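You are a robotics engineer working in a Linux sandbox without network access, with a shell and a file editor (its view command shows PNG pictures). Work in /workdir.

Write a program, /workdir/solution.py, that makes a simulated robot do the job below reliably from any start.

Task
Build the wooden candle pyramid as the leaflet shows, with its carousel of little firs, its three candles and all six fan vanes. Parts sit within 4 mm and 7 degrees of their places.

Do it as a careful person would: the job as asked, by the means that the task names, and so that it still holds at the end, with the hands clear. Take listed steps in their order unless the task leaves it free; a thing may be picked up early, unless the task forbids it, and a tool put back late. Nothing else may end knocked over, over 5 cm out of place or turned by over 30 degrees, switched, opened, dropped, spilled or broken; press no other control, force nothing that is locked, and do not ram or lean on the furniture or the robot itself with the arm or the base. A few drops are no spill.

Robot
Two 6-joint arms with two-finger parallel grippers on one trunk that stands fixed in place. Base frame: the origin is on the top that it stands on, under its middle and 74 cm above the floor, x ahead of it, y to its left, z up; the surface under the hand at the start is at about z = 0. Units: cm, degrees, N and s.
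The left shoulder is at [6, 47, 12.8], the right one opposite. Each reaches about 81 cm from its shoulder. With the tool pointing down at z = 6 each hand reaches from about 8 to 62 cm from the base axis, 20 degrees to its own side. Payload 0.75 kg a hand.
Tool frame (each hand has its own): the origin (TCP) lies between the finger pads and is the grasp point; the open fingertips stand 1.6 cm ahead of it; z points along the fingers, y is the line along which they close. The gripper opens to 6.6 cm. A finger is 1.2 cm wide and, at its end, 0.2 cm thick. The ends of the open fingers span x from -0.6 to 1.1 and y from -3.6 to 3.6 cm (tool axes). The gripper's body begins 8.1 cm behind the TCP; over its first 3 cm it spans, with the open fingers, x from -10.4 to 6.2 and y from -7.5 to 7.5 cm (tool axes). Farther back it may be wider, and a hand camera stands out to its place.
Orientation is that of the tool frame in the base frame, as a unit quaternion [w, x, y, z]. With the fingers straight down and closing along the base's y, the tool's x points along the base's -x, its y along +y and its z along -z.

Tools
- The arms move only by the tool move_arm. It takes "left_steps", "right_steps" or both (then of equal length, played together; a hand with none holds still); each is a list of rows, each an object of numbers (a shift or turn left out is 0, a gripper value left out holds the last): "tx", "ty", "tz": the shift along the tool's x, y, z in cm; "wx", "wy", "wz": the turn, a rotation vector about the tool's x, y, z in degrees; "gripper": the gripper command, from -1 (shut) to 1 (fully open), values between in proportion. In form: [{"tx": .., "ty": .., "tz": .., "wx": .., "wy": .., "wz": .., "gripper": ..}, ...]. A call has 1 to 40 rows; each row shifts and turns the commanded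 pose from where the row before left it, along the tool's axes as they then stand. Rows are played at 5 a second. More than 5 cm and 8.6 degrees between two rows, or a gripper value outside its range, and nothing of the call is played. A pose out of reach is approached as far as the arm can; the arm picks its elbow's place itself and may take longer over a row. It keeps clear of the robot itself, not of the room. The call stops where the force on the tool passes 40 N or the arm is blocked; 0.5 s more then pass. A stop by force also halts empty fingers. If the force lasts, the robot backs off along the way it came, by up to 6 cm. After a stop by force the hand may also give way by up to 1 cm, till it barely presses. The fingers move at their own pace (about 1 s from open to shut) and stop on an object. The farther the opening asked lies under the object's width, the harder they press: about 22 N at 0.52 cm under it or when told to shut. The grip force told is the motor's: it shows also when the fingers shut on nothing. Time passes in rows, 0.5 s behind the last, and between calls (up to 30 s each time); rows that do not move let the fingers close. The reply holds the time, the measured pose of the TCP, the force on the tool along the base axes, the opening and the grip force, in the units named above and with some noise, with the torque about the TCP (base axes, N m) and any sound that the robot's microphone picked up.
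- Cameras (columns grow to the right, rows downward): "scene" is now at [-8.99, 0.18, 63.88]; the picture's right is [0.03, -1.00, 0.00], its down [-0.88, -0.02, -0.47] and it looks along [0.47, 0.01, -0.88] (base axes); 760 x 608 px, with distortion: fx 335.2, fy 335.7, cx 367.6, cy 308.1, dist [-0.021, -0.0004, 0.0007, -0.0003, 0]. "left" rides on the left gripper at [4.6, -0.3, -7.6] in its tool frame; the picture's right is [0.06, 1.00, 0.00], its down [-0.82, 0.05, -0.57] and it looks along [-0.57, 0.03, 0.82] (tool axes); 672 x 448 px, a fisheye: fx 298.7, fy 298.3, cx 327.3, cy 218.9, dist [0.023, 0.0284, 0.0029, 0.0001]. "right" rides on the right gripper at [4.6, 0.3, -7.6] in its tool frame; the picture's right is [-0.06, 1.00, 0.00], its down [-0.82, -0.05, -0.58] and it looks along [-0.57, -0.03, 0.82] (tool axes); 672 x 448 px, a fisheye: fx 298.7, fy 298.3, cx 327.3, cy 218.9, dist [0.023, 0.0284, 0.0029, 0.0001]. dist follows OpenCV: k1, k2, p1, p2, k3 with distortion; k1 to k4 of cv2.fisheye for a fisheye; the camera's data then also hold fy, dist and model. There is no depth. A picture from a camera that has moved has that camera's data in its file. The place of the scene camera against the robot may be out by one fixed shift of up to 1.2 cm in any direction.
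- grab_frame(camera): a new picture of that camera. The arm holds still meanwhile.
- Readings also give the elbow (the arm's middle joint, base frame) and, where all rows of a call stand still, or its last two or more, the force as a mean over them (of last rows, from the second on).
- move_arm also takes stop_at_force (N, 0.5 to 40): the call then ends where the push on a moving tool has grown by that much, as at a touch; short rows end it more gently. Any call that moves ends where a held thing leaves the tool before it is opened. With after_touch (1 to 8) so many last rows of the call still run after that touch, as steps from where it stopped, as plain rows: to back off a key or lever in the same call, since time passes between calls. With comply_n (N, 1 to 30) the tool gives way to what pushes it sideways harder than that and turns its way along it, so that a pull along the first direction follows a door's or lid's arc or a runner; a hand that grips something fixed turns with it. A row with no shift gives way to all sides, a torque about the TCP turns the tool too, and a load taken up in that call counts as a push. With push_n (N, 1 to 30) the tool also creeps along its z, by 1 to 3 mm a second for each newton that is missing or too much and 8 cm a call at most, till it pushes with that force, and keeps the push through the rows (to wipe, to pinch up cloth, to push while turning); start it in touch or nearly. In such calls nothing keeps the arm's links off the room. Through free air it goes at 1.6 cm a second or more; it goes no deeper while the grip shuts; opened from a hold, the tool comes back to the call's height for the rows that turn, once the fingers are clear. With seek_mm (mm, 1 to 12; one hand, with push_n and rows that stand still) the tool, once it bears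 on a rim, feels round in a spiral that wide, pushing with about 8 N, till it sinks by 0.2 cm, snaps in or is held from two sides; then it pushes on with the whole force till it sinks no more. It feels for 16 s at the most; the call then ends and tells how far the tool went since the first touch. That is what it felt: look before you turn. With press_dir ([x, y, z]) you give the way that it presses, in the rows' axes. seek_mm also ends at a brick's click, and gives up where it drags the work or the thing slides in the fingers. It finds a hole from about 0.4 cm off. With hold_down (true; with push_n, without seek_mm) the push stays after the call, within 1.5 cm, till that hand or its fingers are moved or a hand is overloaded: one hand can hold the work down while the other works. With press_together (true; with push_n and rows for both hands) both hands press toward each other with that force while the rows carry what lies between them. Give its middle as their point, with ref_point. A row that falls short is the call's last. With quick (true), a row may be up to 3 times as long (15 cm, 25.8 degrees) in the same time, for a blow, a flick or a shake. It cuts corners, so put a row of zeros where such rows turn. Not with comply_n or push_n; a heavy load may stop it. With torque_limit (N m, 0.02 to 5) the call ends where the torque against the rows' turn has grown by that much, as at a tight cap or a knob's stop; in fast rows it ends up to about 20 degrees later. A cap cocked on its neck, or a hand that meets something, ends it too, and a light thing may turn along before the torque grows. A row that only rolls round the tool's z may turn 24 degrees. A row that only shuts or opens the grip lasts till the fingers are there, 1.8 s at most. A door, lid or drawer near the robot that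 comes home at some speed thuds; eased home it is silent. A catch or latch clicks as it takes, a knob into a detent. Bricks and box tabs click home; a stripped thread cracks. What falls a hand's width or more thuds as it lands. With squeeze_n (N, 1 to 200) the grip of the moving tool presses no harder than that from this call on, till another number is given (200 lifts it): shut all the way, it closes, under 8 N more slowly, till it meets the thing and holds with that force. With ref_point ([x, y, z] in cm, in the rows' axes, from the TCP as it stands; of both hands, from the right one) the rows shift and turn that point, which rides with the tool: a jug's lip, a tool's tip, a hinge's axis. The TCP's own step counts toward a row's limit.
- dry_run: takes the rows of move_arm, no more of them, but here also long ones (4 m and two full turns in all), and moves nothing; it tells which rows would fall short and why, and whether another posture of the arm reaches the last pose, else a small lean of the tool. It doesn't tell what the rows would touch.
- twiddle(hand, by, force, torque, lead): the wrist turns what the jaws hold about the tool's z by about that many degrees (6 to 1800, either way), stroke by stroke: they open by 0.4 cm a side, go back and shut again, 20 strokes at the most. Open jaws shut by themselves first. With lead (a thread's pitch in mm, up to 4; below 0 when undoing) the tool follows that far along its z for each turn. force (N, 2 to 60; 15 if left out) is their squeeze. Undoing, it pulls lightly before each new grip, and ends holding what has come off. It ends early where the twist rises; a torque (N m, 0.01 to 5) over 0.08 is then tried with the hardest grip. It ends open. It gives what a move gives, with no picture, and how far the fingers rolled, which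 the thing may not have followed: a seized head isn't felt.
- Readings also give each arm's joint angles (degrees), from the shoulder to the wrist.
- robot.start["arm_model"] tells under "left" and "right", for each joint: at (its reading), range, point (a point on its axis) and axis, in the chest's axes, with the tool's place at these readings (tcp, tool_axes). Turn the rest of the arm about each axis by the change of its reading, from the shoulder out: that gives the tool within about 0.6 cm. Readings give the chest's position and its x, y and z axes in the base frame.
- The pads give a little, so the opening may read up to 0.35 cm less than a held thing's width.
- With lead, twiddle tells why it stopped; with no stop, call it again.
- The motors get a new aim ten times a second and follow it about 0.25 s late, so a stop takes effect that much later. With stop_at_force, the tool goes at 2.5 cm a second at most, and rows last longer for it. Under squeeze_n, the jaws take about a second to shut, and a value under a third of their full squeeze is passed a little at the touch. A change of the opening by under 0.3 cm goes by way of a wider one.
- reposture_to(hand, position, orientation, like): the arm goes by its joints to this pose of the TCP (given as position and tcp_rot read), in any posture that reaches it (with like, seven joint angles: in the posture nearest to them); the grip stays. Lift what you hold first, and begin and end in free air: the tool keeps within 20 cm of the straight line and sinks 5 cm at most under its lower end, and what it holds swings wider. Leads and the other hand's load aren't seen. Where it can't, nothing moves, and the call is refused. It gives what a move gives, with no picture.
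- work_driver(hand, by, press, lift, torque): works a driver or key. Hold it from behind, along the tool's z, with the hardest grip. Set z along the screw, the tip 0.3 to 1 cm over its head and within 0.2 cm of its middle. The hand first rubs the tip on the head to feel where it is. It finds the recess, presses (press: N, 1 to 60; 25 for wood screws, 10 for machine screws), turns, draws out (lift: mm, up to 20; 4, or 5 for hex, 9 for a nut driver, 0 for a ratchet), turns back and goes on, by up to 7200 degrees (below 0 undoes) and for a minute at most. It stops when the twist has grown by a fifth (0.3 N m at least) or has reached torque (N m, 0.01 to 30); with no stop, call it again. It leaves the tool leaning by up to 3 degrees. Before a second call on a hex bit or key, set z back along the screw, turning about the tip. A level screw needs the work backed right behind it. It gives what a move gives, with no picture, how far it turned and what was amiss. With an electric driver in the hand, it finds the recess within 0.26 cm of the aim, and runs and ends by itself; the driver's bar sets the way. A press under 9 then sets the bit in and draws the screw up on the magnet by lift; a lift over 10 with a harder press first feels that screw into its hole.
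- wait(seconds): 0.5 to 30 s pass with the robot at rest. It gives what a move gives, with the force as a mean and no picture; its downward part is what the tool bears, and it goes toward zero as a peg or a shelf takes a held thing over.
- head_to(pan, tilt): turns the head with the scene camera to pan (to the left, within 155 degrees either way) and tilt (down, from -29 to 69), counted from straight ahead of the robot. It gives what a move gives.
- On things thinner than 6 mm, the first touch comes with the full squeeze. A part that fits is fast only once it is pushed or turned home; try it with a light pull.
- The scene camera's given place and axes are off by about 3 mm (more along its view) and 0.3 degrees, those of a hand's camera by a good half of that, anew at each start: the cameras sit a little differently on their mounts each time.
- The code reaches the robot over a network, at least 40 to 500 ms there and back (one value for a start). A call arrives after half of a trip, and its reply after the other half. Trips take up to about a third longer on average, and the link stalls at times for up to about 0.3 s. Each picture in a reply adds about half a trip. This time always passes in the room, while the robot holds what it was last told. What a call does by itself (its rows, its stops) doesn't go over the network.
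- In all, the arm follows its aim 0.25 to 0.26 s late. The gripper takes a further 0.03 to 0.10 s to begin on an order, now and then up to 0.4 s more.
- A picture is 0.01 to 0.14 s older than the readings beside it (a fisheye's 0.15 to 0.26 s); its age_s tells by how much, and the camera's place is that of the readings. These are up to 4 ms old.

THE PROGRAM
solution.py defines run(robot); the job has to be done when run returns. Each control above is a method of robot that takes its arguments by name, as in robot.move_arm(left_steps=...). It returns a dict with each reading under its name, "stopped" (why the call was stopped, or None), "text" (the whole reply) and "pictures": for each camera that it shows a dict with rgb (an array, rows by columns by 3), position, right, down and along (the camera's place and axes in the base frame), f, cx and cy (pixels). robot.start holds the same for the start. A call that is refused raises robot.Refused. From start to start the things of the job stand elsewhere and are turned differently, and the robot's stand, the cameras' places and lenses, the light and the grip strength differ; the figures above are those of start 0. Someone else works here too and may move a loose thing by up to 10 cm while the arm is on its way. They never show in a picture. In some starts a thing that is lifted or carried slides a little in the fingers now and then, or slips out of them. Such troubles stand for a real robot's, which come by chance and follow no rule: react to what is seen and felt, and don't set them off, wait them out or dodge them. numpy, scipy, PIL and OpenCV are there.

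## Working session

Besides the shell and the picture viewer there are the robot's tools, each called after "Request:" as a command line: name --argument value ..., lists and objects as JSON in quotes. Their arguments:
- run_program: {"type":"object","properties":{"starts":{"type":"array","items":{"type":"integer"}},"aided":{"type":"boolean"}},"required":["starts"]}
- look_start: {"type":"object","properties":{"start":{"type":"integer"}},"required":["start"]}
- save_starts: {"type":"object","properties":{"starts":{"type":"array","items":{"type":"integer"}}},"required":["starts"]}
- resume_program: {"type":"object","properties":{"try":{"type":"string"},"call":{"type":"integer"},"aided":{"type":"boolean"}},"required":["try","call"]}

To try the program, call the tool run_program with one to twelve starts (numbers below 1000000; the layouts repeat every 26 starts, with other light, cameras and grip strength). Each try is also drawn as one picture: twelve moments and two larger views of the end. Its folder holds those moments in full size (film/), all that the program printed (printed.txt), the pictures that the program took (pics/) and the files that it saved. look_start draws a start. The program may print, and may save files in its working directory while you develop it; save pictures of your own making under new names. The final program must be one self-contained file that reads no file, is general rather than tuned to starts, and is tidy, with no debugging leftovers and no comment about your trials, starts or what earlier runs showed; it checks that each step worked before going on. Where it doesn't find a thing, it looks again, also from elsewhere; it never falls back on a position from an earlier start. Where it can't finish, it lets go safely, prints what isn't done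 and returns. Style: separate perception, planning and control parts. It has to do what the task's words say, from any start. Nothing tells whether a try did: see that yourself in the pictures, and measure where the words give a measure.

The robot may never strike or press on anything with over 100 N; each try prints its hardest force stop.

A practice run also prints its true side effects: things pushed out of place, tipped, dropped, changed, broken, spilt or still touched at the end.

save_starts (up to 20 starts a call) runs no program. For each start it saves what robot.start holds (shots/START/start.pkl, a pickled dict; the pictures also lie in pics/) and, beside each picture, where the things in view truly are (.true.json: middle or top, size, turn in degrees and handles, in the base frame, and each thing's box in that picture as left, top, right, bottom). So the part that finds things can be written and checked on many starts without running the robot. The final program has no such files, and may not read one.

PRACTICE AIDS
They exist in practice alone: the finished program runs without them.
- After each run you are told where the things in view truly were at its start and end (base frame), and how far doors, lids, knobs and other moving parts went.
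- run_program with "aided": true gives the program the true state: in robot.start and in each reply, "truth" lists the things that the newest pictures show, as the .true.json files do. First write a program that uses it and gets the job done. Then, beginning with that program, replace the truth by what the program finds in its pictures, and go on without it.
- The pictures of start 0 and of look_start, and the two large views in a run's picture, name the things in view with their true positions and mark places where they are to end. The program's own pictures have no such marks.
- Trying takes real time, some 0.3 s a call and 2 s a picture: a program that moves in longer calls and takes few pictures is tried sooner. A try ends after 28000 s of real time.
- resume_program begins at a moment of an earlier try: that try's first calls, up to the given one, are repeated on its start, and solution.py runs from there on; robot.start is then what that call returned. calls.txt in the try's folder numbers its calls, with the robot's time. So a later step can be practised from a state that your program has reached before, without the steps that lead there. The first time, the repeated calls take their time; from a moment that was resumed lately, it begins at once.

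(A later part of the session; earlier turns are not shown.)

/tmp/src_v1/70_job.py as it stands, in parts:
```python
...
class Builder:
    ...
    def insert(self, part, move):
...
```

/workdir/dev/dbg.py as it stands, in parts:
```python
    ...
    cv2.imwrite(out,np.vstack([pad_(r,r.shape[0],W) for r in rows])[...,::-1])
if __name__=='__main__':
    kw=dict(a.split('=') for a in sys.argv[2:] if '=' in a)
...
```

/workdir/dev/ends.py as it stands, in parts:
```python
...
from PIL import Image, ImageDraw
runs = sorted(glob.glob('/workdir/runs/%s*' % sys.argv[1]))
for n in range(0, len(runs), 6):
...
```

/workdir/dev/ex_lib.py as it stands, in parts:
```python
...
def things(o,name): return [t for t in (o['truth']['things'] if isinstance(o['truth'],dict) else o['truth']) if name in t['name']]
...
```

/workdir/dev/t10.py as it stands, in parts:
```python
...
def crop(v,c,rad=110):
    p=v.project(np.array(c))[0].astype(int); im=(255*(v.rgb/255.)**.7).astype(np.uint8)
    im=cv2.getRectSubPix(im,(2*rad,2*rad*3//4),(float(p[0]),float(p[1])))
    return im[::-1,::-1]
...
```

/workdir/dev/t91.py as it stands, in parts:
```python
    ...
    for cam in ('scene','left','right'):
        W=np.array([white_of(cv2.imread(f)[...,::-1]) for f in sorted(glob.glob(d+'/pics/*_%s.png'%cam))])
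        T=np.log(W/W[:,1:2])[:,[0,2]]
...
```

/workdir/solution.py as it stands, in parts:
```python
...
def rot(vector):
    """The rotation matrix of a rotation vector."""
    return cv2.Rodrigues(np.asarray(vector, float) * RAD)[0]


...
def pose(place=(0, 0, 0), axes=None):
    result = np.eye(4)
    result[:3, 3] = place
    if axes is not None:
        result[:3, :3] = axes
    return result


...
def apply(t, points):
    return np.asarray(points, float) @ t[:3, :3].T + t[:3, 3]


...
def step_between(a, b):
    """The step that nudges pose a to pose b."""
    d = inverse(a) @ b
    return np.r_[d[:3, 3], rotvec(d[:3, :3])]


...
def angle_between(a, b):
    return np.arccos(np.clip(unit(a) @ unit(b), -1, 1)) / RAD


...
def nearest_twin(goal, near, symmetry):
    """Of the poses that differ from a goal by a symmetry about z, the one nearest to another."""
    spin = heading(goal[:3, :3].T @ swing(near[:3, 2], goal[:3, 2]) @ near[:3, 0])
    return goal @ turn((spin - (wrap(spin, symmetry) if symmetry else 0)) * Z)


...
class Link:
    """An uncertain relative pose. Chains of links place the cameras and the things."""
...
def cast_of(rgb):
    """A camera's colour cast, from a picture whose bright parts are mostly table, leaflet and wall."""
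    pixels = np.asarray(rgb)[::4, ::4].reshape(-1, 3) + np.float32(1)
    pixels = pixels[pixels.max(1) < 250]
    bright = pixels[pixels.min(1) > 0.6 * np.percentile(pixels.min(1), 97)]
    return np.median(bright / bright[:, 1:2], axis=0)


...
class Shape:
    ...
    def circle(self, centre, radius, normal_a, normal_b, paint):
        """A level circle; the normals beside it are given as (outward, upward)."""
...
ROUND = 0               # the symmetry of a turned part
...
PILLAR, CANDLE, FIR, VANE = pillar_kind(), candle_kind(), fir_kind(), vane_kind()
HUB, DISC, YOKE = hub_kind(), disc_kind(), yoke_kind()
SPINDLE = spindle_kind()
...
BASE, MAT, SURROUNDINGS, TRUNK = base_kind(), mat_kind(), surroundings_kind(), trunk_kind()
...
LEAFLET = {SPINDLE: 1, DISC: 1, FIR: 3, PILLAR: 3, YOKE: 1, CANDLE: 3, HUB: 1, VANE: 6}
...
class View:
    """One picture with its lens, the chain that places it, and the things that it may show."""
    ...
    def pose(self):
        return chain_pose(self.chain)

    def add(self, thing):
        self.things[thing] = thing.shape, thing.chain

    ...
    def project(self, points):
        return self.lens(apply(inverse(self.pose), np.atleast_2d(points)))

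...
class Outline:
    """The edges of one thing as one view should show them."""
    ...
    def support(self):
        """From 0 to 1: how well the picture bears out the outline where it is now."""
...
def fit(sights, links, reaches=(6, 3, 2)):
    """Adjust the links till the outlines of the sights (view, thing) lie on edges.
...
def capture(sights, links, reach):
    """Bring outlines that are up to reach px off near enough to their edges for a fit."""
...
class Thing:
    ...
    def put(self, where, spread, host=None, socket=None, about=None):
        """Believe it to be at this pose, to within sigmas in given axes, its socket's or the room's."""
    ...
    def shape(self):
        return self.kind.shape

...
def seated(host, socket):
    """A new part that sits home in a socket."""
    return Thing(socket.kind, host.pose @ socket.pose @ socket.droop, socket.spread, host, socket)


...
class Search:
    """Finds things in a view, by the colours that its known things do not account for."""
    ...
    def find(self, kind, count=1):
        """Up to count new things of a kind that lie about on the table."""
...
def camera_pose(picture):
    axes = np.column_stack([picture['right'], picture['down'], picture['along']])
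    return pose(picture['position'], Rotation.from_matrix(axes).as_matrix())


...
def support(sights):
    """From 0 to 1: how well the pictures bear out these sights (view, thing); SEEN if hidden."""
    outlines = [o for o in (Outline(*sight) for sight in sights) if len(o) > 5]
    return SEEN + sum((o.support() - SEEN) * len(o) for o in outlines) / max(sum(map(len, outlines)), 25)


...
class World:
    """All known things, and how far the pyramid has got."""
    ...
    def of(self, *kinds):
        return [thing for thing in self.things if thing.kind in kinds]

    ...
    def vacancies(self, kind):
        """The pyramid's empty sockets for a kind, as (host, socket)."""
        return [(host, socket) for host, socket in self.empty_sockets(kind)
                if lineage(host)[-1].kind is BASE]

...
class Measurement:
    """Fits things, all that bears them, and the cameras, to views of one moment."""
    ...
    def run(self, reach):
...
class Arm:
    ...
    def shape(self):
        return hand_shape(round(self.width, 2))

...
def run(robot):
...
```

```bash
cd /workdir; cat > dev/t80.py <<'E'
import sys, glob, os, json
sys.path.insert(0, '/workdir')
import numpy as np
from PIL import Image
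from multiprocessing import Pool
from solution import *

def pic(p):
    d = json.load(open(p[:-4] + '.json')); d['rgb'] = np.array(Image.open(p).convert('RGB')); return d
def files(r, name):
    return sorted(glob.glob(r + '/pics/*_%s.png' % name), key=lambda s: int(os.path.basename(s).split('_')[0]))
def view_of(p, cast, spread, world):
    d = pic(p); trim = Link(np.eye(4), spread)
    v = View(d, cast, [Link(camera_pose(d)), trim], trim)
    for t in world.things: v.add(t)
    return v

def one(r):
    world = World()
    sc = files(r, 'scene'); cast = cast_of(pic(sc[0])['rgb'])
    found = []
    for p in sc[1:4]:
        v = view_of(p, cast, (.3,.3,.3,.2,.2,.2), world)
        found = Search(v).find(BASE)
        if found: break
    base = found[0]; world.things.append(base)
    for kind in LEAFLET:
        for place in world.vacancies(kind): world.things.append(seated(*place))
    hub, disc = world.of(HUB)[0], world.of(DISC)[0]
    v = view_of(sc[-1], cast, (.7,.7,.7,.3,.3,.3), world)
    for _ in range(2):
        Measurement(world, [v], [hub]).run(8)
    Measurement(world, [v], [disc]).run(4)
    views = [v]
    parts = [t for t in world.things if t.kind is not TRUNK]
    for side in ('left', 'right'):
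        fs = files(r, side); c = cast_of(pic(fs[0])['rgb'])
        h = view_of(fs[-1], c, (1.,1.,1.,4,4,4), world)
        sights = [(h, t) for t in parts]; res = []
        for roll in (0, -3, 3, -6, 6):
            for dz in (0, -1, 1):
                h.trim.pose = pose(dz * Z, rot(roll * Z))
                try:
                    capture(sights, [h.trim], 50); fit(sights, [h.trim], (12, 8, 5, 3))
                    res.append((support(sights), h.trim.pose))
                except ValueError: pass
        if res:
            s, h.trim.pose = max(res, key=lambda x: x[0])
            if s > 0.3: views.append(h)
    fit([(w, t) for w in views for t in parts], [t.link for t in parts] + [w.trim for w in views], (4, 3, 2))
    vanes = world.of(VANE)
    for t in vanes + world.of(CANDLE, FIR, PILLAR):
        t.put(t.pose, (0.3, 0.3, 0.5, 7, 7, 7), t.host, t.socket)
    fit([(w, t) for w in views for t in parts], [t.link for t in parts] + [w.trim for w in views], (5, 3, 2))
    ideal_hub = nearest_twin(base.pose @ BASE.sockets[0].pose @ SPINDLE.sockets[1].pose, hub.pose, ROUND)
    out = []
    for t in vanes:
        ideal = ideal_hub @ t.socket.pose
        out.append((10 * np.linalg.norm(t.middle - apply(ideal, t.shape.middle)),
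                    np.linalg.norm(step_between(ideal, t.pose)[3:]), support([(w, t) for w in views])))
    tiles = []
    for w in views:
        im = cv2.resize(w.rgb, None, fx=2, fy=2, interpolation=cv2.INTER_CUBIC)
        for t in parts:
            for q in Outline(w, t).pixels: cv2.circle(im, tuple(np.round(2 * q + .5).astype(int).tolist()), 1, (255, 0, 255), -1)
        c = np.round(2 * w.project(hub.middle - 4 * Z)[0]).astype(int)
        tiles.append(np.array(Image.fromarray(im).crop((c[0]-330, c[1]-280, c[0]+330, c[1]+280))))
    Image.fromarray(np.hstack(tiles)).save('/tmp/m_%s.png' % r[-3:])
    return r[-3:], len(views), angle_between(hub.pose[:3, 2], Z), out

if __name__ == '__main__':
    with Pool(4) as pool:
        for name, n, tilt, out in pool.imap(one, sorted(glob.glob('/workdir/runs/%s*' % sys.argv[1]))):
            print(name, 'views', n, 'hub tilt %.1f' % tilt, ' | '.join('%.1fmm %.1fdeg s%.2f' % o for o in out), flush=True)
E
OMP_NUM_THREADS=1 OPENBLAS_NUM_THREADS=1 timeout 550 python3 dev/t80.py 033
```

```text
396 views 3 hub tilt 0.4 1.9mm 2.7deg s0.65 | 1.8mm 3.3deg s0.66 | 2.1mm 2.8deg s0.69 | 2.3mm 2.8deg s0.68 | 2.4mm 2.9deg s0.73 | 2.1mm 2.7deg s0.71
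397 views 3 hub tilt 0.5 1.6mm 2.6deg s0.64 | 1.7mm 2.2deg s0.68 | 2.2mm 2.9deg s0.66 | 2.5mm 3.2deg s0.68 | 2.3mm 3.2deg s0.63 | 2.0mm 3.0deg s0.61
398 views 3 hub tilt 0.8 1.9mm 3.5deg s0.72 | 2.3mm 2.9deg s0.63 | 2.1mm 2.6deg s0.70 | 2.2mm 2.8deg s0.69 | 1.7mm 2.4deg s0.63 | 1.5mm 2.7deg s0.69
399 views 3 hub tilt 0.2 2.4mm 3.2deg s0.76 | 2.6mm 2.8deg s0.64 | 2.5mm 3.3deg s0.72 | 2.4mm 2.9deg s0.68 | 2.0mm 2.4deg s0.65 | 2.3mm 4.0deg s0.63
400 views 3 hub tilt 0.1 2.5mm 2.9deg s0.61 | 2.3mm 2.8deg s0.68 | 2.1mm 2.9deg s0.66 | 2.3mm 2.6deg s0.71 | 2.6mm 2.8deg s0.70 | 2.5mm 2.5deg s0.70
401 views 3 hub tilt 0.1 2.1mm 2.8deg s0.69 | 2.0mm 2.9deg s0.68 | 1.8mm 2.7deg s0.72 | 2.0mm 3.1deg s0.68 | 2.2mm 3.1deg s0.72 | 2.2mm 2.8deg s0.64
402 views 3 hub tilt 0.5 1.8mm 3.2deg s0.63 | 1.8mm 3.5deg s0.68 | 1.8mm 3.4deg s0.68 | 1.8mm 3.4deg s0.68 | 2.0mm 3.5deg s0.68 | 2.0mm 3.4deg s0.68
403 views 3 hub tilt 0.6 3.2mm 3.4deg s0.60 | 2.8mm 4.0deg s0.72 | 1.8mm 4.2deg s0.66 | 1.6mm 2.6deg s0.72 | 2.4mm 1.9deg s0.70 | 2.8mm 3.5deg s0.70
404 views 3 hub tilt 0.7 1.7mm 4.3deg s0.66 | 1.5mm 2.2deg s0.69 | 1.4mm 2.1deg s0.67 | 2.3mm 3.0deg s0.68 | 3.2mm 3.8deg s0.69 | 2.9mm 3.9deg s0.64
405 views 3 hub tilt 0.2 2.0mm 2.8deg s0.69 | 2.4mm 3.0deg s0.72 | 2.3mm 3.5deg s0.71 | 2.2mm 2.5deg s0.63 | 2.3mm 3.4deg s0.67 | 2.3mm 3.1deg s0.63
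406 views 3 hub tilt 0.4 2.2mm 2.4deg s0.68 | 2.1mm 3.1deg s0.60 | 2.1mm 3.0deg s0.69 | 2.3mm 3.1deg s0.61 | 2.6mm 3.0deg s0.65 | 2.5mm 2.7deg s0.57
407 views 3 hub tilt 0.2 1.6mm 2.4deg s0.69 | 1.6mm 2.2deg s0.66 | 2.1mm 2.6deg s0.70 | 2.5mm 3.0deg s0.68 | 2.5mm 3.3deg s0.67 | 2.0mm 3.3deg s0.61
```

View /tmp/m_403.png

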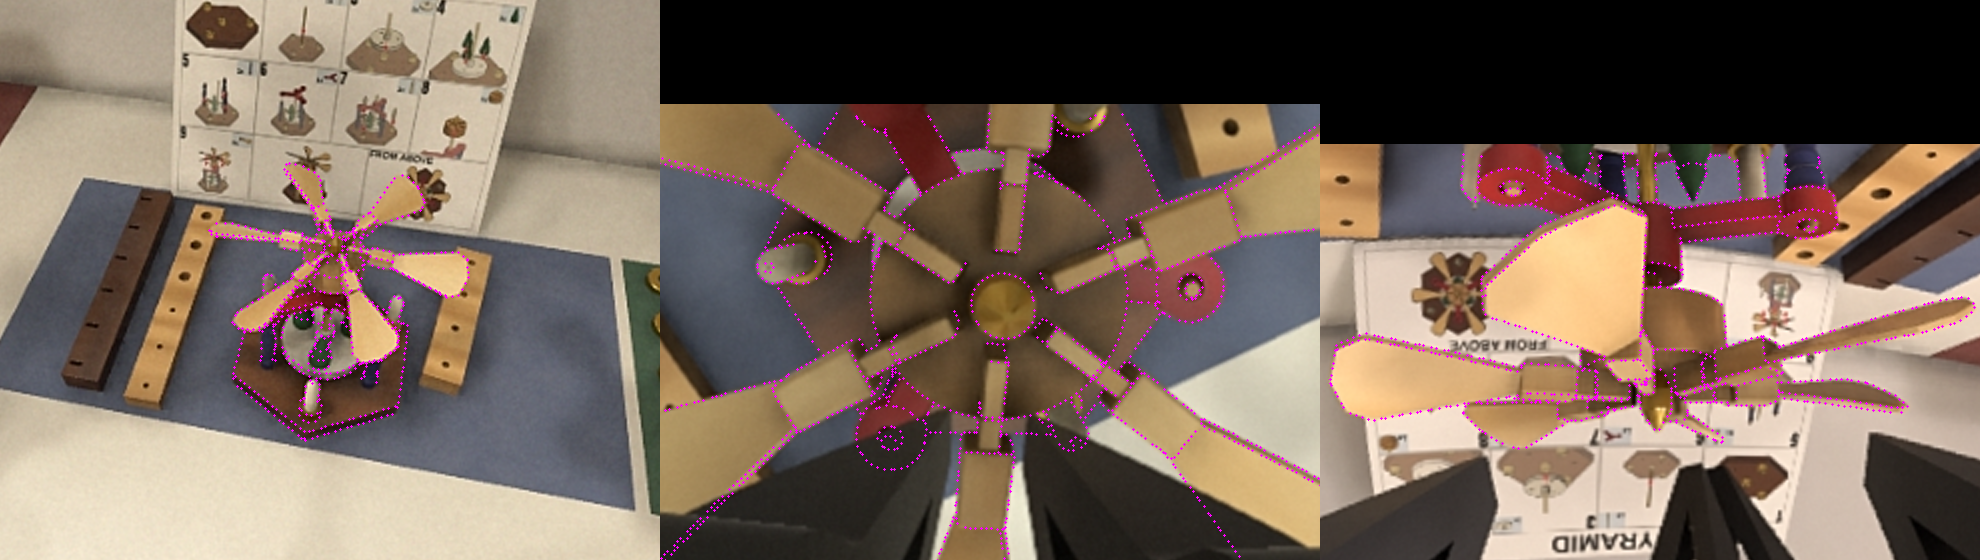

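```bash
cd /workdir; python3 - <<'E'
from PIL import Image, ImageDraw
import glob, os
runs = sorted(glob.glob('/workdir/runs/033*'))
for n in (0, 6):
    sheet = Image.new('RGB', (4*480, 3*320))
    for i, r in enumerate(runs[n:n+6]):
        for k, side in enumerate(('left', 'right')):
            p = sorted(glob.glob(r + '/pics/*_%s.png' % side), key=lambda s: int(os.path.basename(s).split('_')[0]))[-1]
            im = Image.open(p).convert('RGB').crop((96, 0, 576, 320))
            ImageDraw.Draw(im).text((5, 5), r[-3:] + ' ' + os.path.basename(p), fill=(255, 0, 255))
            j = 2*i + k
            sheet.paste(im, (j % 4 * 480, j // 4 * 320))
    sheet.save('/tmp/h%d.png' % (n // 6))
E
for d in runs/033*; do cmp $d/solution.py solution.py; done; grep -n "open(\|\.save\|imwrite\|truth\|pickle" solution.py
```

```text
(no output)
```

View /tmp/h0.png

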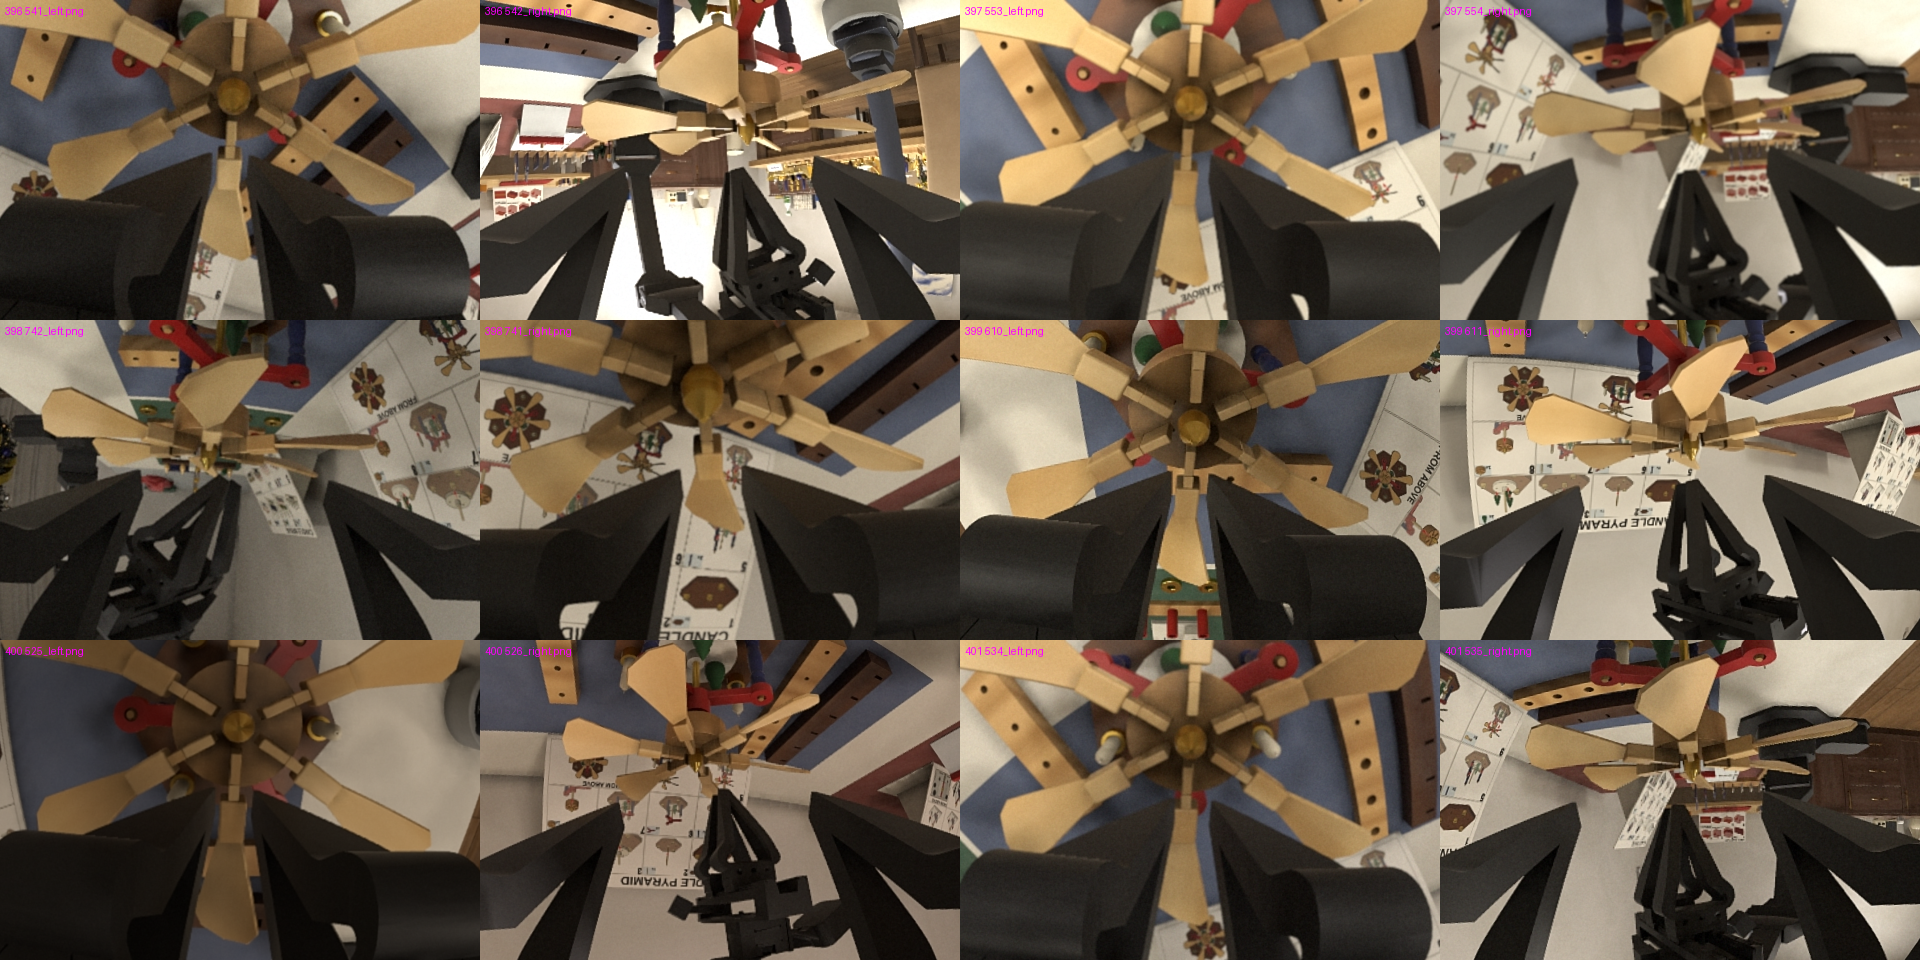

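View /tmp/h1.png

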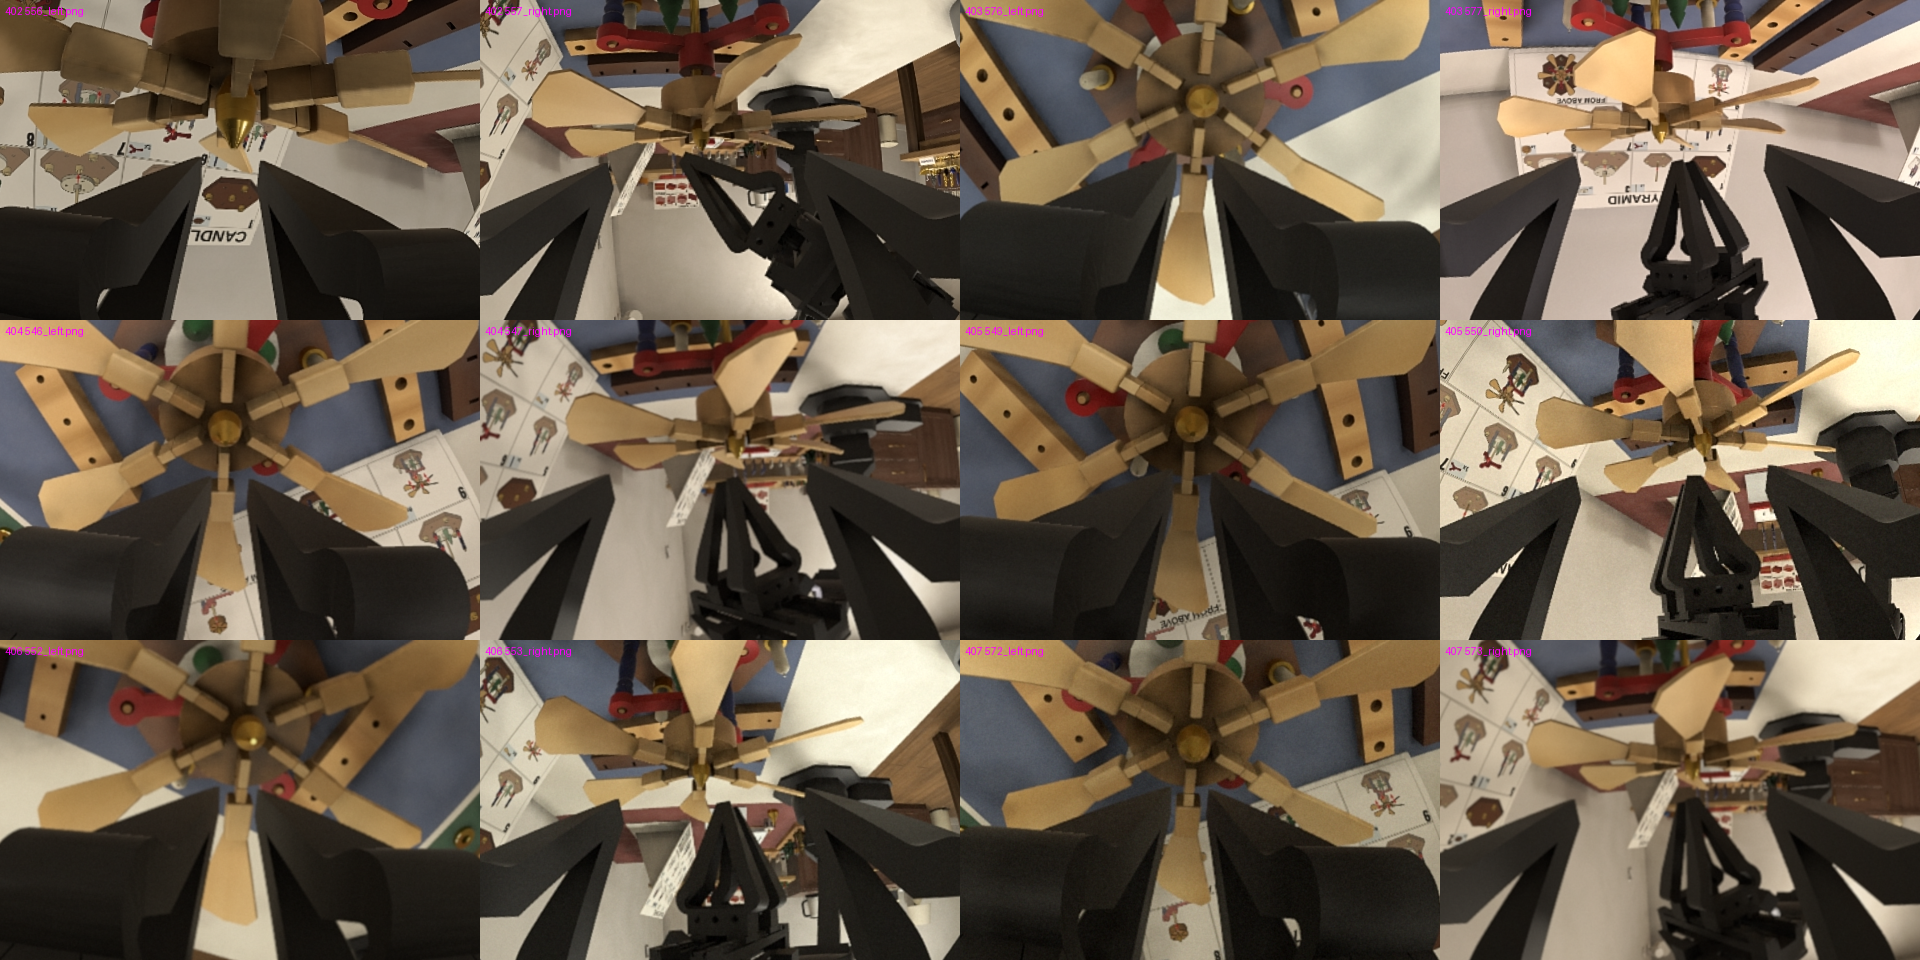

